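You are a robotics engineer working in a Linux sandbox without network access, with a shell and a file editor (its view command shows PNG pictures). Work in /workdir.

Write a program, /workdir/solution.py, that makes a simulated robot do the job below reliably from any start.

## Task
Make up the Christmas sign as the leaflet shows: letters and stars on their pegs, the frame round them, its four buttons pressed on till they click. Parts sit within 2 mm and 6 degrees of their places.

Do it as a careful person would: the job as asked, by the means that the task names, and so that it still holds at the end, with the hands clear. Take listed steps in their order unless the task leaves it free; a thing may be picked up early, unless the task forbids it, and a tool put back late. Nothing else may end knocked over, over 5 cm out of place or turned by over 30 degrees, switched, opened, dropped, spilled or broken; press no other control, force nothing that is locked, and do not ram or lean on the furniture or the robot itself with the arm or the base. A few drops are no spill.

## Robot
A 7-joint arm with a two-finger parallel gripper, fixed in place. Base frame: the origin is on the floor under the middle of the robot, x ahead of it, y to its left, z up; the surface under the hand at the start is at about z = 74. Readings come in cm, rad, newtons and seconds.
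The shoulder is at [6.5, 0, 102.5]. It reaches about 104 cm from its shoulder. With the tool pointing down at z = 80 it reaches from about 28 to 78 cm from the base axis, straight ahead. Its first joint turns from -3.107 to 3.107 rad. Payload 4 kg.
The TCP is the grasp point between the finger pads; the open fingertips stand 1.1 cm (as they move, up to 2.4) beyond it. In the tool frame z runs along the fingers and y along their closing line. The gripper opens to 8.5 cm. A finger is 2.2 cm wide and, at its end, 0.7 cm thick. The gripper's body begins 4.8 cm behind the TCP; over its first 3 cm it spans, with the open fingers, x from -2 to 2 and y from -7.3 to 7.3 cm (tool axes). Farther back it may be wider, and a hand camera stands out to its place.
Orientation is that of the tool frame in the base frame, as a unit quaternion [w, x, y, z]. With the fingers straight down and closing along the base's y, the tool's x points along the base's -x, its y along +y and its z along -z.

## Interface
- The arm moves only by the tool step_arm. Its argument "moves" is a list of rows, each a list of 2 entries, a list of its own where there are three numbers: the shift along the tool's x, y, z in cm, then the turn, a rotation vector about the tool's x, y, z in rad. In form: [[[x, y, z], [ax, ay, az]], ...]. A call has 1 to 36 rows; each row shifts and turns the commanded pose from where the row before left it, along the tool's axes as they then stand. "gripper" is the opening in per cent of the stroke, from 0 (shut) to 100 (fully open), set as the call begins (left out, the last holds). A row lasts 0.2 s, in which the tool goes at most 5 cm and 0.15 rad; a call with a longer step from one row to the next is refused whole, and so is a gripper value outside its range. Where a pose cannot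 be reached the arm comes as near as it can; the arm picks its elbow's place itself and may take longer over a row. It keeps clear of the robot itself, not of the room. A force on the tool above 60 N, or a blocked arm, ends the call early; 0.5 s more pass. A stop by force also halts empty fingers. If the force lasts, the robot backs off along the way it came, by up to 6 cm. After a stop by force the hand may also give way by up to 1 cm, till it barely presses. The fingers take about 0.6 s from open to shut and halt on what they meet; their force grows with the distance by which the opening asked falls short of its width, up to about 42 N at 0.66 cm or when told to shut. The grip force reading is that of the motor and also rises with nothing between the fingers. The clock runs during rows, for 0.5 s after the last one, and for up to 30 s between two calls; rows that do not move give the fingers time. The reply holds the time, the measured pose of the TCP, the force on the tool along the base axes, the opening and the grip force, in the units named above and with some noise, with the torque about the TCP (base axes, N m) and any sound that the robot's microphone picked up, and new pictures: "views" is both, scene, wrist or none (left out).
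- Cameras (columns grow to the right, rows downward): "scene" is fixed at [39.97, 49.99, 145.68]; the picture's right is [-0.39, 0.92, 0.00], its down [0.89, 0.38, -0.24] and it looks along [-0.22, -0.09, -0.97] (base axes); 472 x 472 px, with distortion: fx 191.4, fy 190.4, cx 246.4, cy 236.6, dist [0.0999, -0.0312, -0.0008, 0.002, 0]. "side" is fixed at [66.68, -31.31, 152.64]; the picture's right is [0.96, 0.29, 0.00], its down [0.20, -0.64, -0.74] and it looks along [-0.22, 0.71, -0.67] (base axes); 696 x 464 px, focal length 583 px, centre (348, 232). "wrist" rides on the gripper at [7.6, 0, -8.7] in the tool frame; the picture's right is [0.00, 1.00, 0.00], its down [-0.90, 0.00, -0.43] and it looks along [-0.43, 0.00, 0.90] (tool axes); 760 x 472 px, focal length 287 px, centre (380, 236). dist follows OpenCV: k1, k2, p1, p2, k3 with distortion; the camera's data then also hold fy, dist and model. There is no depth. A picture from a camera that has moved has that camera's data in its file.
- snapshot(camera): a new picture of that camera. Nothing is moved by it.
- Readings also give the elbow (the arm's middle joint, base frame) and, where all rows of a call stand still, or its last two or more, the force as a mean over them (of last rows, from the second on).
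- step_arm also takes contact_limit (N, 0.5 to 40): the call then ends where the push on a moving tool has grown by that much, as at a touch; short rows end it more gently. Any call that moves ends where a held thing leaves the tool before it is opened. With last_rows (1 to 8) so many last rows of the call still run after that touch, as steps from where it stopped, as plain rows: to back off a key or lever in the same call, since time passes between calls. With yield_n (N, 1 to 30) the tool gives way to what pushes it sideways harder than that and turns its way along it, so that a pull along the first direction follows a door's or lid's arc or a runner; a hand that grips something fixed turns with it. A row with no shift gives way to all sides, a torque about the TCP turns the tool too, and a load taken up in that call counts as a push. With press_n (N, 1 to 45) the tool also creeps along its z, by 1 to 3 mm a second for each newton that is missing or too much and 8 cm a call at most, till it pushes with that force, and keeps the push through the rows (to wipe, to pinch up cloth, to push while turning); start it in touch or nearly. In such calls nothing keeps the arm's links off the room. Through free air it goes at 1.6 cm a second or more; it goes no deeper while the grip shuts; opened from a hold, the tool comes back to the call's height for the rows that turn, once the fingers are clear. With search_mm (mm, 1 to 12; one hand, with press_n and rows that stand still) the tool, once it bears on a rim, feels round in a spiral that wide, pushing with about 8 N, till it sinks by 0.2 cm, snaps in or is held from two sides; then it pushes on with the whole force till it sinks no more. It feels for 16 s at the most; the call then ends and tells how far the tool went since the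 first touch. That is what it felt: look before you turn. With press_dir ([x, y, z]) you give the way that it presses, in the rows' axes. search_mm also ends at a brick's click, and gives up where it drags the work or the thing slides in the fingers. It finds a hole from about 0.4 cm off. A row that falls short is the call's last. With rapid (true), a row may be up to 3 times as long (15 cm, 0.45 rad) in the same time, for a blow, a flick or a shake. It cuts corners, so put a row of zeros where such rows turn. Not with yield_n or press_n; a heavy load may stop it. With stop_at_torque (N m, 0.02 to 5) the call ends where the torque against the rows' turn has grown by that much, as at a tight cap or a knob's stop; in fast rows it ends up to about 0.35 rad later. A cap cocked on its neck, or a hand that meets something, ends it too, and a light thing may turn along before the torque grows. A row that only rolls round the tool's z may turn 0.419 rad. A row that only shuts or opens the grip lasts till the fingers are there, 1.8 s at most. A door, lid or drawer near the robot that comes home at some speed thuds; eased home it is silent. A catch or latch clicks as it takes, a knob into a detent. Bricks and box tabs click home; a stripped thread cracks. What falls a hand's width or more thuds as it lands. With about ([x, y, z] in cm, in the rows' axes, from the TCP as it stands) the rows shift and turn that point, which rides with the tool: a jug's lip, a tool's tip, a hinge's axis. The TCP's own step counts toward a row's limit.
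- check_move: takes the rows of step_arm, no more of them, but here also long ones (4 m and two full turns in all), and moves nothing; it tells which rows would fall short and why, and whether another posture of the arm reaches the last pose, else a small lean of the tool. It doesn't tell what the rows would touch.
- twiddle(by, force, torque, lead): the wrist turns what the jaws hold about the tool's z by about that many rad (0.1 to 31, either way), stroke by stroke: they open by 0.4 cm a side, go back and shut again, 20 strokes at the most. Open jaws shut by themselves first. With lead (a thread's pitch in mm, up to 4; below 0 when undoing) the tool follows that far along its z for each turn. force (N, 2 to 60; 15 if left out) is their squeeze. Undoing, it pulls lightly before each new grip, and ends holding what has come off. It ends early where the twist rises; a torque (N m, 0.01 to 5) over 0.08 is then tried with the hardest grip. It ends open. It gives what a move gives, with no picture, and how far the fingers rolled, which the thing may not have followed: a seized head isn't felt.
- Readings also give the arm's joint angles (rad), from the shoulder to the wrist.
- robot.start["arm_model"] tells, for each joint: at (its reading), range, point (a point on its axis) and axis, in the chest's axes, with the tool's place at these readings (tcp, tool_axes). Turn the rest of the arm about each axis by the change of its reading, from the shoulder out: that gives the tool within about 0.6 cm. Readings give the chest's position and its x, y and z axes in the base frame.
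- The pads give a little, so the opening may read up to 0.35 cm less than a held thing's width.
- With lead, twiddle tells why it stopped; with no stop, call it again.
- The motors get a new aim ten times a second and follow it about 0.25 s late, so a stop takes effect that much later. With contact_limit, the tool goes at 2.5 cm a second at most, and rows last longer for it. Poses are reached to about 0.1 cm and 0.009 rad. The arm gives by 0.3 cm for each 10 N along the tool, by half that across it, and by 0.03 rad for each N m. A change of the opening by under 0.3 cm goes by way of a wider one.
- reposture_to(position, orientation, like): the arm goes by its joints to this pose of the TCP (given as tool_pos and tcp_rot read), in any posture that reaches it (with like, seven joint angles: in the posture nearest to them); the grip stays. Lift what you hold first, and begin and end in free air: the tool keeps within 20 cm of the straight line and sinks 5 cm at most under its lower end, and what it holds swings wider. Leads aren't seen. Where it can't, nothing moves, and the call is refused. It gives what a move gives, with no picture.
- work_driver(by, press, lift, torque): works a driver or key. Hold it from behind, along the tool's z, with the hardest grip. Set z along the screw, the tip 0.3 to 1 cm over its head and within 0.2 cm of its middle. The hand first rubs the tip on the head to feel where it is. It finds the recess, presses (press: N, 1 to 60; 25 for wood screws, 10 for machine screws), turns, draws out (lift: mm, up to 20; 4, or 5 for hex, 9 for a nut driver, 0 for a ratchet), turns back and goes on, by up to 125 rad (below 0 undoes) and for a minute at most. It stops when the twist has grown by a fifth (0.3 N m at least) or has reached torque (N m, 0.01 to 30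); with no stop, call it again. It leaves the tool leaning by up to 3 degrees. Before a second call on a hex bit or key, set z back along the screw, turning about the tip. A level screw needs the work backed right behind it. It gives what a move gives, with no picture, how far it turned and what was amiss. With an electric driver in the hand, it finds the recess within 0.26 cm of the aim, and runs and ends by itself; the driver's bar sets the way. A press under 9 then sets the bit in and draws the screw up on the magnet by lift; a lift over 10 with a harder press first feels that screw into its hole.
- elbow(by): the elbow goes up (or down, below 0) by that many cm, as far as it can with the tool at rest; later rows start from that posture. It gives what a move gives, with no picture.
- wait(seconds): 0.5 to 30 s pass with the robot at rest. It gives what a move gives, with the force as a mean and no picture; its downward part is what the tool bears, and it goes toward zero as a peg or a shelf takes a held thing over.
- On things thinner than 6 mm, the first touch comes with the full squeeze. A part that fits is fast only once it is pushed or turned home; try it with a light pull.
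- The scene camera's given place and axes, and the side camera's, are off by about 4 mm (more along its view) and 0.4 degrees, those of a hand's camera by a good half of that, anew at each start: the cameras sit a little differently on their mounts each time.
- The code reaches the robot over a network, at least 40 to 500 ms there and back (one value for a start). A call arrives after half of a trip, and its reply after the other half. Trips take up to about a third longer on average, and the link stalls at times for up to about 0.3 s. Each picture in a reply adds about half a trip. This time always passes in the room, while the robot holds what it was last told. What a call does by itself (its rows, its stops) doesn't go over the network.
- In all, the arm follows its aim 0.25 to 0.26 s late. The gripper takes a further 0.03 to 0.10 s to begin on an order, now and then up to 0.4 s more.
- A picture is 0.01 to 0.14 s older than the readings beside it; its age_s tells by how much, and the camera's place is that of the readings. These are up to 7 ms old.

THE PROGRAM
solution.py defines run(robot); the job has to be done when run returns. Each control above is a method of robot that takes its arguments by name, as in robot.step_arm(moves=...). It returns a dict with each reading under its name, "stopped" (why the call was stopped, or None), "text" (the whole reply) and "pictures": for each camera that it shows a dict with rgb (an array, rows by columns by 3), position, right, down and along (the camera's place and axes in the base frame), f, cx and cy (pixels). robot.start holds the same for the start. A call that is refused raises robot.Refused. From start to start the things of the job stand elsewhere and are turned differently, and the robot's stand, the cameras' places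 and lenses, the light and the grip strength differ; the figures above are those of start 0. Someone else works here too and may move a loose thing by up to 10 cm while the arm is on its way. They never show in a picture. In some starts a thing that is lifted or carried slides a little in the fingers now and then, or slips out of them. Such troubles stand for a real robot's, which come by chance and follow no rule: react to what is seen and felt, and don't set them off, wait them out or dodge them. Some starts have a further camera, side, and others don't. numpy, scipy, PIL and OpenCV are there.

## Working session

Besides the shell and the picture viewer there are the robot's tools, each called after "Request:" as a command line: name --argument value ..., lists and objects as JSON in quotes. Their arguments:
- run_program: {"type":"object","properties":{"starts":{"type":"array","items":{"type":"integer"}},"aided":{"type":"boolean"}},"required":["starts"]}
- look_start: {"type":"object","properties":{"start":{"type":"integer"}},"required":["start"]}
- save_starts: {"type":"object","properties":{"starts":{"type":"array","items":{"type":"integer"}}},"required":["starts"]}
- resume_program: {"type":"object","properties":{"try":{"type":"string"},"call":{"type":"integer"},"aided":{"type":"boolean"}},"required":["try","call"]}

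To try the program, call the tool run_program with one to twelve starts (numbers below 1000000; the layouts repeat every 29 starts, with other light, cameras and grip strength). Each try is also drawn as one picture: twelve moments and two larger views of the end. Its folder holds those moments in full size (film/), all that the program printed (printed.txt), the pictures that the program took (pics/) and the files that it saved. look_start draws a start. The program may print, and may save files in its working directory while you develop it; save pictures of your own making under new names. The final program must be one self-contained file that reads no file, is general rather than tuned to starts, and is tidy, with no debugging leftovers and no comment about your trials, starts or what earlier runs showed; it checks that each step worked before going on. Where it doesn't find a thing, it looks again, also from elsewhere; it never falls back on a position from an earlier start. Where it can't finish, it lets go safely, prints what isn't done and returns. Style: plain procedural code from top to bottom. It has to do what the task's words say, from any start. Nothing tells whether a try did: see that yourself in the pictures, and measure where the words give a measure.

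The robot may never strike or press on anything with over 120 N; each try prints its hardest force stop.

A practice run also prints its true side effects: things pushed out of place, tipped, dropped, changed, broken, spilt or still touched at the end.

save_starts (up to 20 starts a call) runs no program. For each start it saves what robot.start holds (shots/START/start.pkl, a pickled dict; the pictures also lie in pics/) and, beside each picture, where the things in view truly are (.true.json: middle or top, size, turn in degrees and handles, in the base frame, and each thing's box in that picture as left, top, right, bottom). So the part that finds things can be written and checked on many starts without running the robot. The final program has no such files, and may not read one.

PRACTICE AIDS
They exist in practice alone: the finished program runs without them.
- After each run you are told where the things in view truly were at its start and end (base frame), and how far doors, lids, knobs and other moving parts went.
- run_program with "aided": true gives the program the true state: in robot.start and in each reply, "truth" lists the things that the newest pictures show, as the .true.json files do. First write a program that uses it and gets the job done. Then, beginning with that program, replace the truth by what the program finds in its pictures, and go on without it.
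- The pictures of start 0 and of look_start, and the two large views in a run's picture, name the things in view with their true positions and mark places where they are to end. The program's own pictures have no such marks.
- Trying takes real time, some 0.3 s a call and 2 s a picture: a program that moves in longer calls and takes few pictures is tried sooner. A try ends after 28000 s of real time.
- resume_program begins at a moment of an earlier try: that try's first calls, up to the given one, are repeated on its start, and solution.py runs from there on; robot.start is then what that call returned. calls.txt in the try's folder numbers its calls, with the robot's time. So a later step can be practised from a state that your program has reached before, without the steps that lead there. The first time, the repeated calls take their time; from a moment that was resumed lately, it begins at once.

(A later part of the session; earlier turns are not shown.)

```bash
cd /workdir && cat src/70_work.py
```

```text
# ---------------------------------------------------------------- picking up and laying down

def forget(job, part):
    job.loose = [other for other in job.loose if other is not part]


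def lose(job, part, why):
    forget(job, part)
    job.lost_at = part.pose[:3, 3]
    raise Trouble(why)


def look_again(job, plan):
    """Looks at the part from just over the grip and corrects its pose."""
    part = plan.part
    DEV['tag'] = 'pregrasp'  #DBG
    view = travel(job, pose_from_polar(polar_of(shifted(part.pose @ plan.grip, 3.5 * UP))), plan.opening)
    pose, match, _ = fit_part([view], part, part.pose, LYING, (10, 6, 3, 2))
    print('   pregrasp', DEV['n'], round(match, 2), np.round(apart(pose, part.pose), 3))  #DBG
    DEV.setdefault('fits', []).append((DEV['n'], part.shape, pose, 0))  #DBG
    fresh, part.fresh = part.fresh, False
    if match < 0.62:
        if fresh and face_colour(view, part, part.pose) > 0.7:
            return
        lose(job, part, "the part isn't where it was")
    if not part.shape.turns:
        pose = pose @ flat_pose(0, 0, 0, yaw_of(inverse(pose) @ part.pose))
    moved, part.pose = apart(pose, part.pose), pose
    if moved[0] > 0.6 or moved[1] > 0.2:
        raise Trouble("the part lies otherwise than it seemed")


def pick_up(job, plan):
    """Grips the part and lifts it."""
    look_again(job, plan)
    part, goal = plan.part, plan.part.pose @ plan.grip
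    job.failed_grips.append(goal)
    settle_at(job, shifted(goal, 1.8 * UP), (0, 0, 0), tolerance=0.12)
    if step_to(job, goal, (0, 0, 0), 0.45, contact_limit=6)[2] > 0.5:
        raise Trouble("a finger met something beside the part")
    send(job, [], rest=3, opening=0.0)
    print('   grip', job.opening, plan.width, job.reply["grip_force"], np.round(job.force, 1), np.round(apart(goal, job.tool), 3))  #DBG
    if abs(job.opening - plan.width + 0.1) > 0.45:
        send(job, [], rest=3, opening=max(job.opening + 0.6, plan.opening))
        lose(job, part, "the fingers didn't close on the part")
    job.failed_grips.pop()
    forget(job, part)
    in_hand = inverse(plan.grip)
    in_hand[::2, 3] = (inverse(job.tool) @ part.pose)[::2, 3]
    job.held = SimpleNamespace(kind=part.kind, colour=part.colour, shape=part.shape, in_hand=in_hand,
                               sure=slope_of(part.pose) < 0.01, misses=0)
    rise(job, 2.5)
    if 'after_pick' in DEV: DEV['after_pick'](job)  #DBG


def look_in_hand(job, view):
    """Measures how the part sits between the fingers; it may have slid or swung there."""
    held, view = job.held, masked(view, view.in_picture)
    upright = inverse(tool_pose((0, 0, 0), 0, tool_angles(view.tool)[1]))
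    pivot, guess = view.tool @ pose_of((0, 0, finger_tip(job.opening) - 0.5)) @ upright, view.tool @ held.in_hand
    pose, match, _ = fit_part([view], held, guess, GRIPPED, (6, 3, 2), pivot)
    starts = [pose]
    if match < 0.8:
        slides = product(np.arange(-1.5, 1.6, 0.15), np.arange(-1.2, 0.7, 0.2), np.arange(-0.6, 0.61, 0.1))
        poses = pivot @ np.array([pose_of((x, 0, z), (0, swing, 0)) for x, z, swing in slides]) @ inverse(pivot) @ guess
        edges = seen_edges(held.shape, held.colour, carry(inverse(guess), view.camera[:3, 3]))
        starts += list(best_guesses(view, edges, held.colour, poses, 0.12, 3))
    slid, slid_match, _ = max((fit_part([view], held, start, SLID, (6, 3, 2), pivot) for start in starts),
                              key=lambda fit: fit[1])
    d = inverse(guess) @ pose; e = inverse(guess) @ slid  #DBG
    print('   in hand', DEV['n'], round(match, 2), d[:3, 3].round(2), turn_of(d).round(3), '| free', round(slid_match, 2), e[:3, 3].round(2), turn_of(e).round(3))  #DBG
    if slid_match > match + 0.1 or not held.sure:
        pose, match = slid, slid_match
    DEV.setdefault('fits', []).append((DEV['n'], held.shape, pose, 0))  #DBG
    if match > 0.4:
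        held.in_hand, held.sure = inverse(view.tool) @ pose, True
    return match > 0.4


def let_go(job, play, way):
    """Opens the fingers by some play and draws them off along a way."""
    job.held = None
    send(job, [], rest=3, opening=job.opening + play)
    rise(job, 3.0, way, rest=2, picture=True)


def put_down(job):
    """Lays the held part on a free spot of the table, well within reach; one that had tipped over is set up."""
    held, options = job.held, []
    lies = [(0.0, np.eye(4))] if held.shape.righting is None else [(0.0, held.shape.righting), (8.0, np.eye(4))]
    spots = job.spots + [shifted(a, (b - a)[:3, 3] / 2) for a, b in zip(job.spots, job.spots[3:])]
    for spot, yaw, (cost, lie) in product(spots, np.arange(12) * np.pi / 6, lies):
        pose = spot @ flat_pose(0, 0, 0, yaw) @ lie
        tool, hull = pose @ inverse(held.in_hand), carry(pose, held.shape.hull[::3])
        lift = job.table - min(hull[:, 2].min(), carry(tool, finger_points(job.opening + 0.5))[:, 2].min() - 0.1)
        tool = shifted(tool, lift * UP)
        if within_reach(tool, 3.5):
            cost += 2 * max(2.5 - clearance(job, hull), 0) + strain(tool) + clutter_under(job, hull)
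            cost += 0.05 * abs(np.linalg.norm((spot[:3, 3] - SHOULDER)[:2]) - 55)
            if not options or cost < min(options)[0]:
                options.append((cost + crowding(job, tool, job.opening + 0.5, 0.0), len(options), tool))
    if not options:
        raise Trouble("there's no place to lay the part down")
    goal = min(options)[2]
    print('   put down', DEV['n'], round(min(options)[0], 1), goal[:3, 3].round(1), np.round(tool_angles(goal), 2))  #DBG
    travel(job, shifted(goal, 3.0 * UP))
    step_to(job, goal, (0, 0, 0), 0.3, contact_limit=4)
    job.lost_at = carry(job.tool, held.in_hand[:3, 3])
    let_go(job, 0.5, -job.tool[:3, 2])


# ---------------------------------------------------------------- mounting

# Where a hole is tried beside the measured place after each miss.
FEELING = 0.11 * np.array([(0, 0, 0), (0, 0, 0), (1, 0, 0), (-1, 0, 0), (0, 1, 0), (0, -1, 0)])


def line_up(job, place):
    """Holds the part over its place and measures both in one picture. Gives the tool's pose that seats it."""
    for _ in range(4):
        cost, turn = best_seating(job, place, job.held.in_hand, job.opening)
        if cost > 8:
            return None
        goal = seated_tool(job, place, turn, job.held.in_hand)[0]
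        DEV['tag'] = 'hover'  #DBG
        view = travel(job, shifted(goal, (entry_height(place) + HOVER) * UP))
        if not look_in_hand(job, view):
            return None
        fitted = fit_board(job, view, job.board)
        if fitted is None:
            rise(job, 3.0)
            locate_board(job)
            continue
        d = inverse(job.board @ place.pose) @ fitted.pose @ place.pose  #DBG
        print('   board off', d[:3, 3].round(3), turn_of(d).round(4))  #DBG
        job.board = laid_flat(job, fitted.pose)
        seat = seated_tool(job, place, turn, job.held.in_hand)[0]
        if seat is not None and apart(seat, goal)[0] < 0.6 and apart(seat, goal)[1] < 0.07:
            return seat
    return None


def miss(job, why):
    job.held.misses += 1
    raise Trouble(why)


def poke(job, goal, point):
    """One step down that puts a hole on its peg. Tells how hard the part then bears on something, less what
    friction explains."""
    gap = step_to(job, goal, point)
    print('   poke', DEV['n'], gap.round(2), job.force.round(1), np.round(job.reply["torque"], 2))  #DBG
    return job.force[2] - 0.5 * np.linalg.norm(job.force[:2])


def thread_strip(job, goal, entry):
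    """Gets a strip's two holes on their posts, the one farther from the hand first. Further down, each end
    in turn is eased past the strip that lies under it."""
    holes = carry(job.held.in_hand, np.c_[job.held.shape.holes, [0.0, 0.0]])
    near, far = sorted(holes, key=np.linalg.norm)
    way = carry(goal, near) - carry(goal, far)

    def slanted(far_height, near_height, along=0.0):
        slant = pose_of(carry(goal, far), (near_height - far_height) * np.cross(way, UP) / (way @ way))
        return shifted(slant @ pose_of(-carry(goal, far)) @ goal, far_height * UP + along * unit(way))

    def load_on_far_end():
        twist = 100 * np.array(job.reply["torque"]) - np.cross(job.tool[:3, :3] @ near, job.force)
        return twist @ np.cross(UP, way) / (way @ way)

    settle_at(job, slanted(entry + 0.3, entry + 1.2), far)
    unloaded = load_on_far_end()
    poke(job, slanted(entry - 0.45, entry + 0.45), far)
    print('   far end', round(load_on_far_end() - unloaded, 2), round(np.linalg.norm(job.force[:2]), 1))  #DBG
    if load_on_far_end() - unloaded > 0.7 + 0.4 * np.linalg.norm(job.force[:2]):
        miss(job, "the strip's far end missed its post")
    step_to(job, slanted(entry - 0.6, entry + 0.3), near)
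    if poke(job, slanted(entry - 0.75, entry - 0.35), near) > 3:
        miss(job, "the strip's near end missed its post")
    if job.held.shape.tab[1] > 0:
        step_to(job, slanted(0.25, 0.85, 0.13), near, 0.3, contact_limit=12)
        print('   ledge', job.force.round(1), round(load_on_far_end() - unloaded, 2))  #DBG
        step_to(job, slanted(0.2, 0.8, -0.13), near)
        poke(job, slanted(0.15, 0.3, -0.13), near)
    step_to(job, goal, near, 0.35, contact_limit=10)
    print('   far end at last', round(load_on_far_end() - unloaded, 2), job.force.round(1))  #DBG


def clicked(job):
    return "snap" in job.sounds.split("pop")[-1]


def click_home(job):
    """Pushes a button on in small steps till it clicks, and takes the push off again."""
    for _ in range(5):
        if clicked(job) or job.force[2] > 22 or not lower(job, 0.2, 0.1, 15):
            break
    print('   click', repr(job.sounds), np.round(job.force, 1))  #DBG
    if job.force[2] > 4:
        rise(job, 0.03 * job.force[2])


def set_on_pegs(job, place, goal):
    """Lowers the held part onto its pegs, lets go, and makes sure that it sits."""
    goal = shifted(goal, FEELING[job.held.misses])
    entry, middle = entry_height(place), job.held.in_hand[:3, 3]
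    DEV['tag'] = 'insert'  #DBG
    job.sounds = ""
    if place.kind.endswith("strip"):
        thread_strip(job, goal, entry)
    else:
        settle_at(job, shifted(goal, (entry + 0.27) * UP), middle)
        if poke(job, shifted(goal, (entry - 0.35) * UP), middle) > 3:
            miss(job, "the part missed its pegs")
        step_to(job, goal, middle, 0.25, contact_limit=10)
    print('   insert', not job.reply["stopped"], (job.tool - goal)[:3, 3].round(2), np.round(job.force, 1), np.round(job.reply["torque"], 2), job.opening)  #DBG
    if job.tool[2, 3] - goal[2, 3] > (0.55 if place.kind == "button" else 0.33):
        miss(job, "the part didn't go down on its pegs")
    if place.kind == "button":
        click_home(job)
    DEV['tag'] = 'verify'  #DBG
    let_go(job, 0.7, UP)
    if not (sits(job, [take_view(job)], place) or clicked(job) or inspect(job, place)):
        job.lost_at = (job.board @ place.pose)[:3, 3]
        raise Trouble("the part doesn't sit in its place")
    if place.kind == "button" and not clicked(job):
        press_button(job, place)


def sits(job, views, place):
    """Whether the pictures show the part seated in its place."""
    seat = job.board @ place.pose
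    pose, match, _ = fit_part(views, place, seat, SEATED, (6, 3, 2))
    d = inverse(seat) @ pose  #DBG
    print('   verify', DEV['n'], round(match, 2), d[:3, 3].round(2), turn_of(d).round(3))  #DBG
    DEV.setdefault('fits', []).append((DEV['n'], place.shape, pose, 0))  #DBG
    return match > 0.55 and np.abs(carry(pose, place.shape.face) - carry(seat, place.shape.face)).max() < 0.4


def inspect(job, place):
    """Takes a second look at a place, from two sides."""
    views = close_views(job, (job.board @ place.pose)[:3, 3], place.shape.radius)
    check_board(job, views)
    return sits(job, views, place)


def press_button(job, place):
    """Presses a button that sits on its post with the shut fingertips till it clicks."""
    top = carry(job.board @ place.pose, place.shape.height * UP)
    poses = [tool_pose((0, 0, 0), azimuth_of(top), tilt) for tilt in (0.0, 0.1, 0.2, 0.3)]
    poses = [shifted(pose, top - carry(pose, (0, 0, finger_tip(0.0)))) for pose in poses]
    goal = next((pose for pose in poses if within_reach(pose, 2.5)), poses[-1])
    travel(job, shifted(goal, 2.5 * UP), 0.0)
    settle_at(job, shifted(goal, 1.2 * UP), (0, 0, 0), tolerance=0.12)
    lower(job, 1.3, 0.15, 12)
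    click_home(job)
    rise(job, 3.0)
    if not clicked(job):
        job.lost_at = top
        raise Trouble("the button didn't click")


# ---------------------------------------------------------------- the job

ATTEMPTS = 20


def fetch(job, place):
    """Finds a part for the place and picks it up; where no grip will seat it, any grip is taken."""
    if job.lost_at is not None or not parts_for(job, place):
        near, job.lost_at = job.lost_at, None
        search_for(job, place, near)
    plan = plan_for(job, place) or plan_for(job, place, just_up=True)
    if plan is None:
        job.vain_searches += 1
        raise Trouble("no such part is in sight and within reach")
    print(place.colour, place.kind, 't', job.reply['t'], 'cost', round(plan.cost, 1), 'grip', plan.grip[:3, 3].round(1), np.round(tool_angles(plan.grip), 2), np.round(job.reply["joint angles"], 1))  #DBG
    pick_up(job, plan)


def fill(job, place):
    """Puts a part in its place, trying anew whenever a step goes wrong."""
    job.vain_searches = 0
    for _ in range(ATTEMPTS):
        try:
            if job.held is None:
                fetch(job, place)
            fit_to_mount = job.held.shape.righting is None and job.held.misses < len(FEELING)
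            goal = line_up(job, place) if fit_to_mount else None
            if goal is None:
                put_down(job)
                continue
            set_on_pegs(job, place, goal)
            place.filled = True
            return
        except Trouble as trouble:
            print(f"{place.colour} {place.kind}: {trouble}")
            back_off(job)
        if job.vain_searches == 2:
            break
    raise Trouble(f"The {place.colour} {place.kind} could not be mounted.")


def back_off(job):
    """Takes the hand, with what it holds, straight up off the pegs."""
    try:
        if job.tool[2, 3] < job.table + 10:
            rise(job, 2.4)
    except Trouble as trouble:
        print(trouble)


def check_sign(job):
    """Looks the finished sign over and gives the places whose parts don't sit."""
    DEV['tag'] = 'final'  #DBG
    views = close_views(job, job.board[:3, 3], 12)
    check_board(job, views)
    return [place for place in job.places if not sits(job, views, place) and not inspect(job, place)]


def make_sign(job, steps):
    if abs(job.reply["joint angles"][2]) > 0.6 or abs(spin_of(job.tool)) > 2.3:
        unwind(job)
    rise(job, max(TABLE + 33 - job.aim[2, 3], 0), step=4.0, opening=STROKE)
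    calibrate(job)
    survey(job)
    for step in steps:
        if step[0].kind == "H" and pair_cost(job, *step[::-1]) + 0.7 < pair_cost(job, *step):
            step.reverse()
        for place in step:
            fill(job, place)
    for place in check_sign(job):
        place.filled = False


def stand_clear(job):
    """Lays down what is still held and takes the hand up."""
    try:
        if job.held is not None:
            put_down(job)
        rise(job, max(job.table + 20 - job.aim[2, 3], 0), step=3.0)
    except (Trouble, job.robot.Refused) as trouble:
        print(trouble)


def run(robot):
    steps = board_places()
    places = [place for step in steps for place in step]
    job = SimpleNamespace(robot=robot, mount=nominal_mount(), table=TABLE, board=None, leaflet=None, held=None,
                          places=places, loose=[], spots=[], failed_grips=[], lost_at=None, sounds="",
                          peg_tops=np.concatenate([feet + height * UP for feet, height in map(pegs_of, places)]))
    DEV['job'] = job  #DBG
    note_reply(job, robot.start)
    job.aim = job.tool.copy()
    try:
        make_sign(job, steps)
    except (Trouble, robot.Refused) as trouble:
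        print(trouble)
    stand_clear(job)
    undone = [f"{place.colour} {place.kind}" for place in places if not place.filled]
    print("Not done: " + ", ".join(undone) if undone else "The sign is made up.")
```

```bash
cd /workdir && cat src/20_shapes.py src/30_see.py
```

```text
# ---------------------------------------------------------------- the shapes of the kit

GRID = 0.04                     # cell of the distance tables


def oval(half_x, half_y, power=2.0, centre=(0.0, 0.0), count=48):
    angles = np.linspace(0, 2 * np.pi, count, endpoint=False)
    c, s = np.cos(angles), np.sin(angles)
    radii = (np.abs(c / half_x) ** power + np.abs(s / half_y) ** power) ** (-1 / power)
    return np.c_[radii * c, radii * s] + centre


def oblong(half_x, half_y):
    return np.array([(-half_x, -half_y), (half_x, -half_y), (half_x, half_y), (-half_x, half_y)])


def along_polygon(corners, spacing):
    """Points along a closed polygon, and the normals on its right-hand side."""
    points, normals = [], []
    for a, b in zip(corners, np.roll(corners, -1, axis=0)):
        count = max(1, round(np.linalg.norm(b - a) / spacing))
        points += [a + (b - a) * (k + 0.5) / count for k in range(count)]
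        normals += [unit(np.array([b[1] - a[1], a[0] - b[0]]))] * count
    return np.array(points), np.array(normals)


def make_shape(outer, openings=(), holes=(), hole_radius=0.27, height=THICK, turns=2, tab=None):
    """A flat part: its edges as points with outward normals, and a table of distances from it.

    tab is where a strip's half-thick ends begin, and their lower and upper face.
    """
    rims = [oval(hole_radius, hole_radius, centre=hole, count=12)[::-1] for hole in holes]
    pieces = [along_polygon(ring, 0.2) for ring in [outer, *(o[::-1] for o in openings), *rims]]
    edge, normal = (np.concatenate(column) for column in zip(*pieces))
    half = np.abs(outer).max(axis=0) + 2.0
    solid = np.zeros(np.round(2 * half[::-1] / GRID).astype(int), np.uint8)
    cv2.fillPoly(solid, [np.round((ring + half) / GRID).astype(np.int32) for ring in [outer, *openings]], 1)
    distance = GRID * (cv2.distanceTransform(1 - solid, cv2.DIST_L2, 5) - cv2.distanceTransform(solid, cv2.DIST_L2, 5))
    shape = SimpleNamespace(edge=edge, normal=np.c_[normal, np.zeros(len(normal))], half=half, distance=distance,
                            rim=np.arange(len(edge)) >= len(edge) - 12 * len(holes), height=height, turns=turns,
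                            tab=tab or (np.inf, 0.0, height), radius=np.linalg.norm(outer, axis=1).max(),
                            holes=np.array(holes, float).reshape(-1, 2), profile=None, righting=None)
    inner = (edge - 0.4 * normal)[~shape.rim][::3]
    for hole in holes:
        inner = inner[np.linalg.norm(inner - hole, axis=1) > hole_radius + 0.15]
    shape.face = np.c_[inner, faces_at(shape, inner[:, 0])[1]]
    shape.hull = np.concatenate([np.c_[edge, z] for z in faces_at(shape, edge[:, 0])])
    return shape


def faces_at(shape, x):
    """The heights of the lower and the upper face at these x."""
    on_tab = np.abs(x) > shape.tab[0]
    return np.where(on_tab, shape.tab[1], 0.0), np.where(on_tab, shape.tab[2], shape.height)


def outline_distance(shape, points):
    """How far points lie outside the part's outline, seen from above (below zero inside)."""
    inside = np.clip(points[..., :2], -shape.half + GRID, shape.half - 2 * GRID)
    cells = np.round((inside + shape.half) / GRID).astype(int)
    return shape.distance[cells[..., 1], cells[..., 0]] + np.linalg.norm(points[..., :2] - inside, axis=-1)


def solid_distance(shape, points):
    low, high = faces_at(shape, points[..., 0])
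    return np.maximum(outline_distance(shape, points), np.maximum(points[..., 2] - high, low - points[..., 2]))


def make_shapes():
    h_half = np.array([(0.8, -0.55), (0.8, -2.5), (2.1, -2.5), (2.1, 2.5), (0.8, 2.5), (0.8, 0.55)])
    star = np.array([(2.4 if k % 2 == 0 else 1.2) * heading(np.pi / 2 + k * np.pi / 5)[:2] for k in range(10)])
    pair = [(-1.45, 0.0), (1.45, 0.0)]
    shapes = {
        "H": make_shape(np.r_[h_half, -h_half], holes=pair),
        "O": make_shape(oval(2.1, 2.5, 3.0), [oval(0.8, 1.28, 3.0, count=28)], pair),
        "star": make_shape(star, holes=[(0.0, 0.0)], turns=5),
        "long strip": make_shape(oblong(14.0, 0.9), (), [(-13.1, 0), (13.1, 0)], 0.36, tab=(12.2, 0.0, 0.6)),
        "short strip": make_shape(oblong(9.5, 0.9), (), [(-8.6, 0), (8.6, 0)], 0.36, tab=(7.7, 0.6, 1.2)),
        "button": make_shape(oval(0.8, 0.8, count=24), height=1.5, turns=0),
        "board": make_shape(oblong(BOARD_SIZE[0] / 2, BOARD_SIZE[1] / 2), height=BOARD_SIZE[2]),
    }
    profile = [(0.72, 0.0), (0.8, 0.1), (0.8, 1.0), (0.62, 1.35), (0.3, 1.47)]
    shapes["button"].profile = np.concatenate([np.c_[oval(r, r, count=36), np.full(36, z)] for r, z in profile])
    return shapes


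SHAPES = make_shapes()


def tipped_shapes(kind):
    """The shapes that a part has when it has tipped over, each with the turn that sets it up again."""
    upright, shapes = SHAPES[kind], []
    if kind.endswith("strip"):
        (start, low, high), end = upright.tab, upright.holes[1, 0] + 0.9
        corners = [(start, 0.0), (start, low), (end, low), (end, high), (start, high), (start, THICK)]
        right = np.array(list(dict.fromkeys(corners))) - (0, THICK / 2)
        shapes.append(make_shape(np.r_[right, right[::-1] * (-1, 1)], height=1.8, turns=1))
        shapes[0].righting = pose_of(turn=(0.8, 0, 0))
    if kind == "button":
        on_side = pose_of((-0.75, 0, 0.8), (0, np.pi / 2, 0))
        on_head = pose_of((0, 0, 1.47), (0, np.pi, 0))
        for outline, height, lie in ((oblong(0.75, 0.8), 1.6, on_side), (oval(0.8, 0.8, count=24), 1.5, on_head)):
            shape = make_shape(outline, height=height, turns=1)
            shape.profile = shape.hull = carry(lie, upright.profile)
            shape.righting = pose_of(turn=(0, -1.2, 0))
            shapes.append(shape)
    return shapes


TIPPED = {kind: tipped_shapes(kind) for kind in SHAPES}


def board_places():
    """The leaflet's steps: for each, the kind and colour of its parts and their places on the board."""
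    def place(kind, colour, x, y, yaw=0.0, z=0.0):
        return SimpleNamespace(kind=kind, colour=colour, shape=SHAPES[kind], filled=False,
                               pose=flat_pose(x, y, BOARD_SIZE[2] + z, yaw))
    words = [("red", -6.0, 3.6), ("green", 6.0, 3.6), ("white", 0.0, -3.6)]
    steps = [[place("H", colour, x - 2.5, y), place("O", colour, x + 2.5, y)] for colour, x, y in words]
    steps.append([place("star", "yellow", x, -3.6) for x in (-8.7, 8.7)])
    steps.append([place("long strip", "brown", 0.0, y) for y in (8.6, -8.6)])
    steps.append([place("short strip", "brown", x, 0.0, np.pi / 2) for x in (-13.1, 13.1)])
    steps.append([place("button", "red", x, y, z=THICK) for y in (8.6, -8.6) for x in (-13.1, 13.1)])
    return steps


def pegs_of(place):
    """The feet of the pegs or posts that a place has, on the board, and their height."""
    holes = place.shape.holes if len(place.shape.holes) else np.zeros((1, 2))
    feet = carry(place.pose, np.c_[holes, np.zeros(len(holes))])
    feet[:, 2] = BOARD_SIZE[2]
    return feet, PEG_HEIGHT if place.kind in ("H", "O", "star") else POST_HEIGHT


def gingham_edges():
    """Points on the lines of the gingham, with normals from the light side to the dark."""
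    left, top, level = -BOARD_SIZE[0] / 2, BOARD_SIZE[1] / 2, BOARD_SIZE[2]
    points, normals = [], []
    for column, row in product(range(22), range(15)):
        points.append((left + CHECK * (column + 1), top - CHECK * (row + 0.5), level))
        normals.append(((-1) ** column, 0, 0))
        if row < 14:
            points.append((left + CHECK * (column + 0.5), top - CHECK * (row + 1), level))
            normals.append((0, -(-1) ** row, 0))
    normals = np.array(normals, float)
    return np.array(points), np.cross(UP, normals), normals


def leaflet_edges():
    """Points round the leaflet's two pictures of the finished sign, with normals towards their insides."""
    prints = [[(-14.0, 8.55), (-4.7, 6.65), (-6.35, 1.2), (-15.8, 3.15)],
              [(5.1, 8.0), (15.35, 8.0), (15.35, 1.1), (5.1, 1.1)]]
    points, normals = (np.concatenate(c) for c in zip(*(along_polygon(np.array(p), 1.2) for p in prints)))
    sheet = np.array([[1, 0, 0], [0, np.sin(LEAFLET_LEAN), np.cos(LEAFLET_LEAN)]])
    return points @ sheet, (normals[:, ::-1] * (-1, 1)) @ sheet, normals @ sheet


GINGHAM, LEAFLET = gingham_edges(), leaflet_edges()


def finger_points(opening):
    """Points on the pads and fingers, in the tool's frame."""
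    gap, tip = opening / 2, finger_tip(opening)
    points = [(x, gap + y, tip - back) for x in np.linspace(-1.1, 1.1, 7) for y in (0.0, 0.4, 0.75)
              for back in (0.0, 0.6, 1.3, 2.5)]
    points += [(x, gap + y, tip - back) for x in np.linspace(-0.7, 0.7, 5)
               for y, back in ((1.0, 0.5), (1.2, 0.9), (1.3, 1.5), (1.3, 2.5))]
    return np.concatenate([np.array(points) * (1, side, 1) for side in (1, -1)])


def body_points(opening):
    """Points on the rest of the hand, the cameras and the wrist, in the tool's frame."""
    gap, tip = opening / 2, finger_tip(opening)
    points = [(x, gap + y, tip - back) for x in (-1.5, 1.5) for y, back in ((1.4, 3.2), (3.3, 4.1))]
    points += [(x, min(7.3, gap + 5.0), z) for x in (-2.0, 2.0) for z in (-6.0, -9.0)]
    points += [(x, 2.2, z) for x in (5.5, 10.0) for z in (-7.8, -12.5)]
    points += [(9.0, 4.6, z) for z in (-15.0, -22.0)]
    points += [(4.7 * np.cos(a), 4.7 * np.sin(a), z) for a in np.linspace(0, np.pi, 5)
               for z in (-7.5, -13.0, -19.0, -25.0, -33.0)]
    return np.concatenate([np.array(points) * (1, side, 1) for side in (1, -1)])


# ---------------------------------------------------------------- measuring in a picture

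def ramp(values, low, high):
    return np.clip((values - low) / (high - low), 0, 1).astype(np.float32)


def colour_maps(rgb):
    """For each colour of the kit, a picture that is about 1 on it and 0 elsewhere; white is brightness."""
    r, g, b = cv2.split(cv2.GaussianBlur(rgb, (0, 0), 0.5))
    value = (r + g + b) / 3
    redness, yellowness, warmth = (r - g) / (r + g + 20), (g - b) / (g + b + 20), (r - b) / (r + b + 20)
    return {
        "red": ramp(redness, 0.16, 0.36),
        "green": ramp((g - np.maximum(r, b)) / (2 * g + 20), 0.01, 0.10) * ramp(-redness, 0.03, 0.10),
        "yellow": ramp(yellowness, 0.12, 0.22) * ramp(redness, -0.03, 0.02),
        "brown": (ramp(warmth, 0.04, 0.17) * ramp(-redness, -0.32, -0.22) * ramp(-yellowness, -0.26, -0.19)
                  * ramp(-value / np.percentile(value, 85), -0.9, -0.7)),
        "white": np.log(value + 10) / 0.2,
        "warmth": warmth,
        "plain": ramp(-np.abs(warmth) - np.abs(redness), -0.28, -0.2),
    }


def make_view(picture, tool, mount, opening):
    rgb = picture["rgb"].astype(np.float32)
    view = SimpleNamespace(rgb=rgb, maps=colour_maps(rgb), tool=tool, camera=tool @ mount, focal=picture["f"],
                           centre=np.array([picture["cx"], picture["cy"]]) - 0.5)
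    view.in_picture = np.zeros(rgb.shape[:2], np.uint8)
    view.in_picture[3:-3, 3:-3] = 1
    cover(view, view.in_picture, carry(tool, list(product((-3.0, 2.8), (-3.2, 3.2), (-5.8, -8.0)))))
    view.clear = view.in_picture.copy()
    gap, tip = opening / 2, finger_tip(opening)
    pad = [(x, gap + y, tip - back) for x in (-1.13, 1.13) for y, back in ((0, 0.05), (0.8, 0.05), (0, 4.0), (1.3, 4.0))]
    links = [(x, y, z) for x in (-1.5, 1.6) for y, z in
             ((gap, tip - 3.8), (gap + 2.9, tip - 5.2), (gap / 4 + 0.3, -7.0), (min(7.3, gap + 4.6), -8.0))]
    for piece, side in product((pad, links), (1, -1)):
        cover(view, view.clear, carry(tool, np.array(piece) * (1, side, 1)))
    return view


def masked(view, mask):
    """The same view with only what the mask leaves of it."""
    return SimpleNamespace(**{**vars(view), "clear": mask})


def project(view, points):
    local = (np.asarray(points) - view.camera[:3, 3]) @ view.camera[:3, :3]
    return view.centre + view.focal * local[..., :2] / np.maximum(local[..., 2:], 0.5)


def pick(image, pixels):
    """The picture's values at these pixels; zero beyond its border."""
    flat = pixels.reshape(-1, 2).astype(np.float32)
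    rows = np.concatenate([flat, np.zeros((1024 - len(flat) % 1024, 2), np.float32)]).reshape(-1, 1024, 2)
    values = cv2.remap(image, rows, None, cv2.INTER_LINEAR)
    return values.reshape(-1, *image.shape[2:])[:len(flat)].reshape(pixels.shape[:-1] + image.shape[2:])


def cover(view, mask, points):
    """Strikes out of the mask what a convex body with these points hides."""
    hull = cv2.convexHull(np.clip(project(view, points), -5000, 5000).round().astype(np.int32))
    cv2.fillConvexPoly(mask, hull, 0)
    cv2.polylines(mask, [hull], True, 0, 5)


def seen_edges(shape, colour, eye):
    """The edges by which a part shows from a point of its frame: points, tangents, normals, hole rims."""
    if shape.profile is not None:
        rays = shape.profile - eye
        sight = unit(rays.mean(axis=0))
        across = unit(np.cross(sight, (0.3, 0.7, 0.1)))
        flat = rays @ np.array([across, np.cross(sight, across)]).T / (rays @ sight)[:, None]
        corners = shape.profile[cv2.convexHull(flat.astype(np.float32), returnPoints=False)[:, 0]]
        closed = np.r_[corners, corners[:1]]
        way = np.r_[0, np.cumsum(np.linalg.norm(np.cross(np.diff(closed, axis=0), sight), axis=1))]
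        points = np.array([np.interp(np.linspace(0, way[-1], 40, endpoint=False), way, c) for c in closed.T]).T
        tangents = unit(np.roll(points, -1, axis=0) - np.roll(points, 1, axis=0))
        normals = unit(np.cross(tangents, sight))
        normals *= np.sign((normals * (points - points.mean(axis=0))).sum(axis=1))[:, None]
        return points, tangents, normals, np.zeros(len(points), bool)
    low, high = faces_at(shape, shape.edge[:, 0])
    side_shows = ((eye[:2] - shape.edge) * shape.normal[:, :2]).sum(axis=1) > 0
    by_top = shape.rim | (colour == "white")
    points = np.c_[shape.edge, np.where(side_shows & ~by_top, low, high)]
    beside = points + 0.15 * shape.normal
    levels = np.linspace(0.05, shape.height - 0.05, 5)[:, None, None]
    rays = eye + (beside - eye) * (levels - eye[2]) / (beside[:, 2:] - eye[2])
    slant = np.linalg.norm(eye[:2] - shape.edge, axis=1) / abs(eye[2])
    keep = np.where(shape.rim, slant * (high - low) > 0.3, by_top | (solid_distance(shape, rays).min(axis=0) > 0))
    return points[keep], np.cross(UP, shape.normal[keep]), shape.normal[keep], shape.rim[keep]


def find_edges(view, pose, edges, colour, reach):
    """Looks across each model edge for the real one: where the colour ends, within reach pixels."""
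    points, tangents, normals = edges[:3]
    rims = edges[3] if len(edges) > 3 else np.zeros(len(points), bool)
    pixels = project(view, carry(pose, points))
    along = unit(project(view, carry(pose, points + 0.01 * tangents)) - pixels)
    across = along[:, ::-1] * (1, -1)
    outward = project(view, carry(pose, points + 0.01 * normals)) - pixels
    across *= np.where((across * outward).sum(axis=1) < 0, -1, 1)[:, None]
    offsets = np.arange(-reach - 2.5, reach + 2.6, 0.5)
    lines = pixels[:, None] + across[:, None] * offsets[:, None]
    lines = lines + along[:, None] * np.array([-0.8, 0.0, 0.8])[:, None, None, None]
    level = np.where(rims[:, None], pick(view.maps["white"], lines).mean(axis=0) / 2,
                     pick(view.maps[colour], lines).mean(axis=0))
    fall = -gaussian_filter1d(level, 2.0, axis=1, order=1) * 5
    sharp = np.linalg.norm(gaussian_filter1d(pick(view.rgb, lines).mean(axis=0), 1.3, axis=1, order=1), axis=2)
    rating = np.minimum(fall, 0.6) * (1 + 0.15 * np.minimum(fall, 2)) * (1 - 0.25 * (offsets / reach) ** 2)
    best = np.where(np.abs(offsets) <= reach, rating, -np.inf).argmax(axis=1)
    peak = np.where(np.abs(offsets - offsets[best, None]) <= 1.0, sharp, 0).argmax(axis=1)
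    index = np.arange(len(points))
    before, middle, after = (sharp[index, peak + k] for k in (-1, 0, 1))
    offset = offsets[peak] + 0.5 * np.clip((before - after) / np.minimum(2 * (before - 2 * middle + after), -1e-6), -1, 1)
    visible = pick(view.clear, pixels) > 0
    found = visible & (fall[index, best] > 0.12)
    return SimpleNamespace(points=points, normals=normals, pixels=pixels + across * offset[:, None], across=across,
                           visible=visible, found=found, good=found & (np.abs(offset) < 1.0))


def edge_gaps(view, pose, edges):
    """How many pixels the model's edges lie outside those that were found."""
    gaps = project(view, carry(pose, edges.points[edges.found])) - edges.pixels[edges.found]
    return (gaps * edges.across[edges.found]).sum(axis=1)


def tamed(gaps, scale):
    return np.sign(gaps) * np.sqrt(np.log1p((gaps / scale) ** 2))


def fit_edges(views, pose, edges_from, colour, freedom, reaches, pivot=None):
    """Moves a model onto its edges in the pictures. freedom is how far it may shift along and turn about
    the axes of pivot (or its own). Gives the pose and the edges that were found in each picture."""
    pivot = pose if pivot is None else pivot
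    start, guess = inverse(pivot) @ pose, np.zeros(7)

    def moved(x):
        return pivot @ pose_of(x[:3] * freedom[:3], x[3:6] * freedom[3:]) @ start

    def misfit(x, sightings, reach):
        gaps = np.concatenate([edge_gaps(view, moved(x), edges) for view, edges in zip(views, sightings)])
        return np.r_[tamed(gaps - 0.03 * x[6], reach / 3), x]

    for reach in (*reaches, None):
        pose = moved(guess)
        sightings = [find_edges(view, pose, edges_from(carry(inverse(pose), view.camera[:3, 3])), colour, reach or 2)
                     for view in views]
        if reach is None or sum(edges.found.sum() for edges in sightings) < 8:
            return pose, sightings
        guess = least_squares(misfit, guess, args=(sightings, reach), method="lm", xtol=1e-4, ftol=1e-4, max_nfev=120).x


def fit_part(views, part, pose, freedom, reaches=(5, 3, 2), pivot=None):
    """The part's pose near a first guess, how well it matches there (0 to 1) and the share of it in sight."""
    pose, sightings = fit_edges(views, pose, lambda eye: seen_edges(part.shape, part.colour, eye), part.colour,
                                freedom, reaches, pivot)
    matches = [match_in(view, part, pose, edges) for view, edges in zip(views, sightings) if edges.visible.sum() >= 12]
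    if not matches:
        return pose, 0.0, 0.0
    return pose, np.mean(matches), np.concatenate([edges.visible for edges in sightings]).mean()


def match_in(view, part, pose, edges):
    """The share of the part's edges that a picture bears out; a side that is missing or a wrong colour spoil it."""
    sides = np.round(np.arctan2(edges.normals[:, 1], edges.normals[:, 0]) / (np.pi / 2)).astype(int) % 4
    worst = min((edges.good[edges.visible & (sides == k)].mean() for k in range(4)
                 if (edges.visible & (sides == k)).sum() > 4), default=0.0)
    return min(edges.good[edges.visible].mean(), worst + 0.35, face_colour(view, part, pose) + 0.2)


def face_colour(view, part, pose):
    """The share of the part's upper face that has its colour in the picture."""
    pixels = project(view, carry(pose, part.shape.face))
    pixels = pixels[pick(view.clear, pixels) > 0]
    if len(pixels) < 3:
        return 0.0
    level = pick(view.maps[part.colour], pixels)
    if part.colour != "white":
        return (level > 0.35).mean()
    even = (np.abs(level - np.median(level)) < 0.5) & (level > np.percentile(view.maps["white"][::8, ::8], 70) - 2.0)
    return (even & (pick(view.maps["plain"], pixels) > 0.5)).mean()


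def best_guesses(view, edges, colour, poses, width, count):
    """Of many poses, those at which the colour changes most across the model's edges."""
    points, normals = edges[0], edges[2]
    keep = np.linspace(0, len(points) - 1, min(len(points), 70)).astype(int)
    pair = np.stack([points[keep] - width * normals[keep], points[keep] + width * normals[keep]])
    ratings = []
    for batch in np.array_split(poses, len(poses) // 3000 + 1):
        pixels = project(view, np.einsum("hij,spj->shpi", batch[:, :3, :3], pair) + batch[None, :, None, :3, 3])
        inner, outer = pick(view.maps[colour], pixels)
        ratings.append((np.clip(inner - outer, -1, 1) * pick(view.clear, pixels).min(axis=0)).mean(axis=1))
    return poses[np.argsort(-np.concatenate(ratings))[:count]]


def from_above(view, image, centre, half, level, cell):
    """The picture laid flat on a level plane round a centre, where it's clear of the hand, and the cells' places."""
    steps = np.arange(-half, half, cell)
    places = np.stack([*np.meshgrid(centre[0] + steps, centre[1] + steps), np.full((len(steps),) * 2, level)], axis=-1)
    pixels = project(view, places)
    return pick(image, pixels), pick(view.clear, pixels).astype(np.float32), places


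def local_contrast(level, clear, width):
    mean = cv2.GaussianBlur(level * clear, (0, 0), width) / (cv2.GaussianBlur(clear, (0, 0), width) + 1e-3)
    return np.tanh(2 * (level - mean))


def match_turned(image, places, cell, pattern, radius, yaws, least, count):
    """Slides a pattern over the flat picture at each yaw; gives the best peaks as poses."""
    steps = cell * np.arange(-int(radius / cell), int(radius / cell) + 1)
    grid = np.stack([*np.meshgrid(steps, steps), np.zeros((len(steps),) * 2)], axis=-1)
    best, best_yaw = np.full(image.shape, -1.0), np.zeros(image.shape)
    for yaw in yaws:
        weights = pattern(carry(flat_pose(0, 0, 0, -yaw), grid))
        weights = np.where(weights > 0, weights / weights[weights > 0].sum(), -weights / weights[weights < 0].sum())
        rating = cv2.filter2D(image, -1, weights.astype(np.float32), borderType=cv2.BORDER_CONSTANT)
        best_yaw[rating > best] = yaw
        best = np.maximum(best, rating)
    peaks = np.argwhere((best == maximum_filter(best, int(2.0 / cell))) & (best > least))
    peaks = sorted(map(tuple, peaks), key=lambda peak: -best[peak])[:count]
    return [flat_pose(*places[peak], best_yaw[peak]) for peak in peaks]
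```

```bash
cd /workdir && cat src/40_find.py; cat dev/logtail.py dev/log.sh dev/joints.py dev/ed.py dev/calls.py; ls runs
```

```text
# ---------------------------------------------------------------- finding things in a picture

# How far a fit may shift a part along its x, y, z and turn it about them.
LYING = np.array([1.0, 1.0, 0.0, 0.0, 0.0, 0.3])
FALLEN = np.array([1.0, 1.0, 0.7, 0.2, 0.2, 0.3])
SEATED = np.array([0.05, 0.05, 0.5, 0.03, 0.03, 0.03])
GRIPPED = np.array([0.1, 0.1, 0.02, 0.004, 0.004, 0.05])
SLID = np.array([0.5, 0.1, 0.5, 0.02, 0.2, 0.1])


def part_guesses(view, part, centre, half, floor, count):
    """Where such a part may lie flat at this height, by its colour and outline."""
    shape, white = part.shape, part.colour == "white"
    cell = 0.25 if shape.radius > 5 else 0.16
    level = floor + (shape.height if white else shape.height / 2)
    image, clear, places = from_above(view, view.maps[part.colour], centre, half + shape.radius, level, cell)
    if white:
        plain = from_above(view, view.maps["plain"], centre, half + shape.radius, level, cell)[0]
        image = np.minimum(local_contrast(image, clear, 1.2 / cell), 2 * plain - 1) / 1.5

    def pattern(points):
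        distance = outline_distance(shape, points)
        ends = 1 + 4.0 * (shape.radius > 5) * (np.abs(points[..., 0]) > shape.radius - 1.0)
        return ends * (1.0 * (distance < -0.1) - ((distance > 0.15) & (distance < (0.6 if white else 1.0))))

    period = 2 * np.pi / shape.turns if shape.turns else 0.01
    yaws = np.arange(0, period, 0.45 / shape.radius)
    guesses = match_turned(image * clear, places, cell, pattern, shape.radius + 1.2, yaws, 0.3, count)
    return [shifted(guess, (floor - level) * UP) for guess in guesses]


def over_board(job, pose):
    return outline_distance(SHAPES["board"], carry(inverse(job.board), pose[:3, 3])) < 0.0


def find_parts(job, view, part):
    """Parts of this kind that lie flat on the table, each with its match."""
    found = []
    for guess in part_guesses(view, part, view.camera[:3, 3], 36, job.table, 6):
        if leaflet_hides(job, view, guess[:3, 3]) or over_board(job, guess):
            continue
        pose, match, in_sight = fit_part([view], part, guess, LYING)
        ends = project(view, carry(pose, part.shape.hull[np.abs(part.shape.hull[:, 0]) > part.shape.radius - 0.3]))
        if match > 0.7 and in_sight > 0.7 and (part.shape.radius < 5 or pick(view.clear, ends).mean() > 0.9):
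            found.append((match, pose))
    return found


def overlap(shape, pose, other_shape, other_pose):
    """Whether two sightings claim the same spot."""
    return min(outline_distance(shape, carry(inverse(pose), other_pose[:3, 3])),
               outline_distance(other_shape, carry(inverse(other_pose), pose[:3, 3])),
               np.linalg.norm((pose - other_pose)[:2, 3]) - 1.2) < 0.2


def accounted_for(job, part, pose):
    """Whether a sighting is only one of the parts that are known already."""
    known = [(other, other.pose) for other in job.loose] + [(p, job.board @ p.pose) for p in job.places if p.filled]
    face = carry(pose, part.shape.face)
    return any((outline_distance(other.shape, carry(inverse(at), face)) < 0.35).mean() > 0.6
               for other, at in known if other.colour == part.colour)


def ways_to_lie(job, eye, kind, guess):
    """The shapes, poses and freedoms with which a part seen at a guess may lie, on the table or on other things."""
    sight = (eye - guess[:3, 3]) / (eye[2] - guess[2, 3])
    for floor, freedom in ((0.0, LYING), (0.8, FALLEN), (BOARD_SIZE[2], LYING), (2.6, FALLEN)):
        pose = shifted(guess, sight * (job.table + floor - guess[2, 3]))
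        below = carry(pose, SHAPES[kind].edge @ np.eye(2, 3)) - (floor - 0.5) * UP
        if clearance(job, below) < 0.8 if floor else not over_board(job, pose):
            yield SHAPES[kind], pose, freedom
            turns = 2 if SHAPES[kind].turns else 8
            for shape, turn in product(TIPPED[kind], np.arange(turns) * 2 * np.pi / turns):
                yield shape, pose @ flat_pose(0, 0, 0, turn), freedom


def find_stray(job, views, place, centre, half):
    """The best sighting round a centre of a further part for this place, however it lies, or None."""
    best, guesses = None, []
    for view in views:
        for guess in part_guesses(view, place, centre, half, job.table + 1.0, 6):
            if (leaflet_hides(job, view, guess[:3, 3]) or accounted_for(job, place, guess)
                    or any(np.linalg.norm((guess - other)[:3, 3]) < 0.7 for other in guesses)):
                continue
            guesses.append(guess)
            for shape, start, freedom in ways_to_lie(job, view.camera[:3, 3], place.kind, guess):
                part = SimpleNamespace(kind=place.kind, colour=place.colour, shape=shape, fresh=True)
                part.pose, match, in_sight = fit_part(views, part, start, freedom, (7, 4, 2))
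                part.rating = match - 0.06 * (freedom is FALLEN) - 0.02 * (shape.righting is not None)
                if DEV.get('verbose'): print('      ', ([SHAPES[place.kind]] + TIPPED[place.kind]).index(shape) if 0 else shape.height, start[:3, 3].round(1), part.pose[:3, 3].round(1), round(yaw_of(part.pose), 2), round(slope_of(part.pose), 2), round(part.rating, 2), round(in_sight, 2))  #DBG
                if (in_sight > 0.6 and part.rating > (0.5 if best is None else best.rating)
                        and carry(part.pose, shape.hull)[:, 2].min() > job.table - 0.4
                        and not accounted_for(job, part, part.pose)):
                    best = part
    return best


def leaflet_hides(job, view, point):
    if job.leaflet is None:
        return False
    sight = np.linspace(point, view.camera[:3, 3], 60)
    return leaflet_distance(job, sight).min() < 0.0


def leaflet_distance(job, points):
    """How far points are from the leaflet with its stand."""
    x, y, z = np.moveaxis(carry(inverse(job.leaflet), points), -1, 0)
    before = z * np.sin(LEAFLET_LEAN) - y * np.cos(LEAFLET_LEAN)
    above = z - LEAFLET_SIZE[1] * np.cos(LEAFLET_LEAN)
    return np.maximum.reduce([before, above, np.abs(x) - LEAFLET_SIZE[0] / 2, y - 20.0])


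def find_leaflet(job, view):
    """The pose of the middle of the leaflet's lower edge, with y away from its reader, or None."""
    azimuth = azimuth_of(job.board[:3, 3])
    centre = job.board[:3, 3] * (1, 1, 0) + 18 * heading(azimuth) + job.table * UP
    steps = np.arange(-26.0, 26.1, 1.3)
    shifts = np.array([pose_of(centre + (x, y, 0)) for x, y in product(steps, steps)])
    turns = np.array([flat_pose(0, 0, 0, azimuth - np.pi / 2 + turn) for turn in np.arange(-1.1, 1.11, 0.08)])
    poses = (shifts[:, None] @ turns[None]).reshape(-1, 4, 4)
    soft = SimpleNamespace(**{**vars(view), "maps": {"white": cv2.GaussianBlur(view.maps["white"], (0, 0), 3) / 4}})
    for guess in best_guesses(soft, LEAFLET, "white", poses, 1.1, 5):
        pose, (edges,) = fit_edges([view], guess, lambda eye: LEAFLET, "white", LYING, (9, 6, 4, 2))
        if (np.abs(edge_gaps(view, pose, edges)) < 1.6).sum() > 0.7 * len(edges.points):
            return pose
    return None


def past_hand(job, view):
    """Where the picture shows neither the hand nor the part in it."""
    mask = view.clear.copy()
    if job.held is not None:
        cover(view, mask, carry(view.tool @ job.held.in_hand, job.held.shape.hull[::3]))
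    return mask


def bare_board(job, view, board):
    """Where the picture shows the gingham: not behind the hand or the parts on the board."""
    mask = past_hand(job, view)
    for place in job.places:
        if place.filled:
            cover(view, mask, carry(board @ place.pose, place.shape.hull[::3]))
    return mask


def board_marks(job, view, board):
    """How many of the pegs and parts on the board are in sight, and how many of them show where they should."""
    mask, bare, results = past_hand(job, view), bare_board(job, view, board), []
    cloth = project(view, carry(board, GINGHAM[0][::5]))
    cloth = pick(view.maps["warmth"], cloth[pick(bare, cloth) > 0])
    for place in job.places:
        if place.filled and place.shape.radius < 5:
            if pick(mask, project(view, carry(board @ place.pose, place.shape.face))).mean() > 0.6:
                results.append(face_colour(masked(view, mask), place, board @ place.pose) > 0.75)
        elif not place.filled and place.shape.radius < 5 and len(cloth):
            feet, height = pegs_of(place)
            pixels = project(view, carry(board, feet + (height - 0.3) * UP))
            shown = pick(mask if place.kind == "button" else bare, pixels) > 0
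            results += list(pick(view.maps["warmth"], pixels[shown]) > np.median(cloth) + 0.07)
    return len(results), sum(results)


def fit_board(job, view, guess, reaches=(6, 3, 2), loose=1.0):
    """The board's pose near a first guess as this picture has it, with its edges; None if it isn't there."""
    freedom = np.array([1.0, 1.0, 0.03 * loose, 0.001 * loose, 0.001 * loose, 0.1])
    bare = masked(view, bare_board(job, view, guess))
    board, (edges,) = fit_edges([bare], guess, lambda eye: GINGHAM, "white", freedom, reaches)
    in_sight, shown = board_marks(job, view, board)
    print('   board fit', edges.good.sum(), edges.visible.sum(), 'marks', shown, in_sight)  #DBG
    needed = 0.4 * (in_sight - 1) if apart(guess, board)[0] < 0.3 else max(0.7 * in_sight, 2)
    if edges.good.sum() < max(25, 0.6 * edges.visible.sum()) or shown < needed:
        return None
    return SimpleNamespace(pose=board, edges=edges, marks=shown, in_sight=in_sight)


def find_gingham(job, view, centre, half):
    """Searches the picture round a centre for the gingham. The pose may be off by some squares or a half turn."""
    cell, level, mask = 0.25, job.table + BOARD_SIZE[2], past_hand(job, view)
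    image, _, places = from_above(view, view.maps["white"], centre, half + 15, level, cell)
    plain = from_above(view, view.maps["plain"] * mask, centre, half + 15, level, cell)[0]

    def pattern(points):
        x, y = points[..., 0] + BOARD_SIZE[0] / 2, BOARD_SIZE[1] / 2 - points[..., 1]
        inside = (x > 0) & (x < BOARD_SIZE[0]) & (y > 0) & (y < BOARD_SIZE[1])
        return inside * (np.sin(np.pi * x / CHECK) + np.sin(np.pi * y / CHECK))

    image = local_contrast(image, plain, 1.5 / cell) * plain
    for guess in match_turned(image, places, cell, pattern, 17.0, np.arange(0, np.pi, 0.045), 0.12, 1):
        pose, (edges,) = fit_edges([masked(view, mask)], shifted(guess, -BOARD_SIZE[2] * UP), lambda eye: GINGHAM,
                                   "white", np.array([1.0, 1.0, 0.3, 0.01, 0.01, 0.1]), (4, 2))
        if edges.good.sum() > 80:
            return pose
    return None


def find_board(job, view, centre, half):
    """Finds the gingham, and tells by the pegs and parts on it just where and which way round the board lies."""
    guess = find_gingham(job, view, centre, half)
    if guess is None:
        return None
    half_turn = flat_pose(23 * CHECK - BOARD_SIZE[0], BOARD_SIZE[1] - 15 * CHECK, 0, np.pi)
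    poses = [way @ pose_of((2 * CHECK * i, 2 * CHECK * j, 0)) for way in (guess, guess @ half_turn)
             for i, j in product(range(-3, 4), range(-3, 4))]
    fitted = fit_board(job, view, max(poses, key=lambda pose: board_marks(job, view, pose)[1]), (3, 2), loose=10)
    return fitted if fitted is not None and fitted.marks >= max(5, 0.7 * fitted.in_sight) else None


def laid_flat(job, pose):
    return flat_pose(pose[0, 3], pose[1, 3], job.table, yaw_of(pose))


def note_clutter(job, view):
    """Strikes from the map of unknown things all cells where this picture shows bare table."""
    smooth = cv2.GaussianBlur(view.maps["white"], (0, 0), 1.2)
    busy = (np.hypot(*np.gradient(smooth)) > 0.15) | (view.maps["plain"] < 0.5)
    busy = cv2.morphologyEx(busy.astype(np.uint8), cv2.MORPH_CLOSE, np.ones((13, 13), np.uint8))
    bare = cv2.dilate(1 - busy, np.ones((7, 7), np.uint8)) * view.clear
    job.clutter = job.clutter[pick(bare, project(view, job.clutter)) == 0]




DEV = {}
_run = run
def run(robot):
    import pickle, time, traceback
    log = []
    def keep(name, kw, r):
        d = {k: v for k, v in r.items() if k != 'pictures'}
        if 'wrist' in r.get('pictures', {}):
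            p = dict(r['pictures']['wrist']); p['png'] = cv2.imencode('.png', p.pop('rgb'))[1]; d['wrist'] = p
        d['call'] = (name, kw); d['tag'] = DEV.get('tag'); log.append(d); DEV['n'] = len(log) - 1
    class Wrap:
        start = robot.start; Refused = robot.Refused
        def __getattr__(self, name):
            def f(**kw):
                r = getattr(robot, name)(**kw)
                if name != 'check_move': keep(name, kw, r)
                return r
            return f
    keep('start', {}, robot.start)
    t0 = time.time()
    import sys
    out = sys.stdout; sys.stdout = open('dbg.txt', 'w', buffering=1)
    try:
        _run(Wrap())
    except Exception:
        traceback.print_exc(limit=-4, file=sys.stdout)
    finally:
        pickle.dump(log, open('log.pkl', 'wb'))
        if 'job' in DEV: DEV['job'] = {k: v for k, v in vars(DEV['job']).items() if k not in ('robot', 'reply')}
        pickle.dump(DEV, open('dev.pkl', 'wb'))
        sys.stdout.close(); sys.stdout = out
        print(open('dbg.txt').read().strip().split('\n')[-1][:150])
        print('real', round(time.time() - t0), 'cpu', round(time.process_time()))
DEV = {}
#!/bin/bash
# the unusual lines of a run's prints
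for r in "$@"; do echo "== $r"
python3 - /workdir/runs/$r/dbg.txt <<'P'
import sys,re
head=None; final=False
lines=open(sys.argv[1]).read().split('\n')
for k,l in enumerate(lines):
    l=l.rstrip(); w=l.split(); num=lambda: [float(x) for x in re.findall(r'-?\d+\.?\d*',l)]
    if not w: continue
    if ' cost ' in l: head=l
    if ' cost ' in l and num()[1]<4: continue
    if w[0] in('settle','elbow','grip','calibration','board','ledge') : continue
    if w[0]=='survey' and '[]' in l and 'True' in l: continue
    if w[0]=='pregrasp' and num()[1]>0.7 and num()[2]<0.3: continue
    if w[0]=='in' and max(num()[1],num()[8])>0.55 and num()[8]<num()[1]+0.25 and max(map(abs,num()[2:5]))<0.2: continue
    if w[0]=='insert' and w[1]=='True' and abs(num()[2])<0.2 and max(map(abs,num()[3:6]))<6: continue
    if w[0]=='poke' and num()[6]<3: continue
    if w[0]=='far' and w[2]=='at' and abs(num()[0])<1.5: continue
    if w[0]=='far' and w[2]!='at' and num()[0]<0.6: continue
    if w[0]=='verify' and num()[1]>0.6 and abs(num()[4])<0.25: continue
    if w[0]=='heard' and w[2:]==['snap']: continue
    if w[0]=='click' and w[1]=="'snap'" and num()[2]<12: continue
    if head and head!=l: print(head[:90])
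    head=None
    print(l[:135])
P
done
from lib import *
L=load(sys.argv[1])
for i in range(int(sys.argv[2]),min(int(sys.argv[3])+1,len(L))):
    r=L[i]; n,kw=r['call']; T=tool_of(r)
    if n=='step_arm' and len(kw['moves'])<7 and 'out of' not in r['text'] and len(sys.argv)<5: continue
    po=posture_for(T)
    print(i,r['t'],n[:5],len(kw.get('moves',[])),r['tag'],np.round(polar_of(T),2),'j',np.round(r['joint angles'],2),'ideal',None if po is None else np.round(po,1),[l[-12:] for l in r['text'].split('\n') if 'out of' in l])
def sub(path,*pairs):
    path='/workdir/src/'+path; s=open(path).read()
    for a,b in zip(pairs[::2],pairs[1::2]):
        assert a in s,(path,a); s=s.replace(a,b)
    open(path,'w').write(s)
def cut(path,a,b,new):
    path='/workdir/src/'+path; s=open(path).read(); i=s.index(a); j=s.index(b,i) if b else len(s)
    open(path,'w').write(s[:i]+new+s[j:])
from lib import *
d=sys.argv[1]; L=load(d)
for i in range(int(sys.argv[2]),min(int(sys.argv[3])+1,len(L))):
    r=L[i]; n,kw=r['call']; m=np.array(kw.get('moves',np.zeros((0,2,3))))
    print(i,r['t'],n[:4],len(m),m[:,0].sum(0).round(2),{k:(round(v,1) if isinstance(v,float) else v) for k,v in kw.items() if k not in('moves','views','press_dir','position','orientation','like')},'->',r['tool_pos'],np.array(tool_angles(tool_of(r))),'F',r['contact_force'],r['opening'],r.get('heard',''),(r['stopped'] or '')[:int(sys.argv[4]) if len(sys.argv)>4 else 40],'PIC' if 'wrist' in r else '')
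003_start0
004_start2
005_start2
006_start10
006_start24
006_start5
007_start2
008_start0
008_start12
008_start15
008_start20
009_start1
009_start12
009_start13
009_start15
009_start24
009_start3
009_start5
009_start7
```

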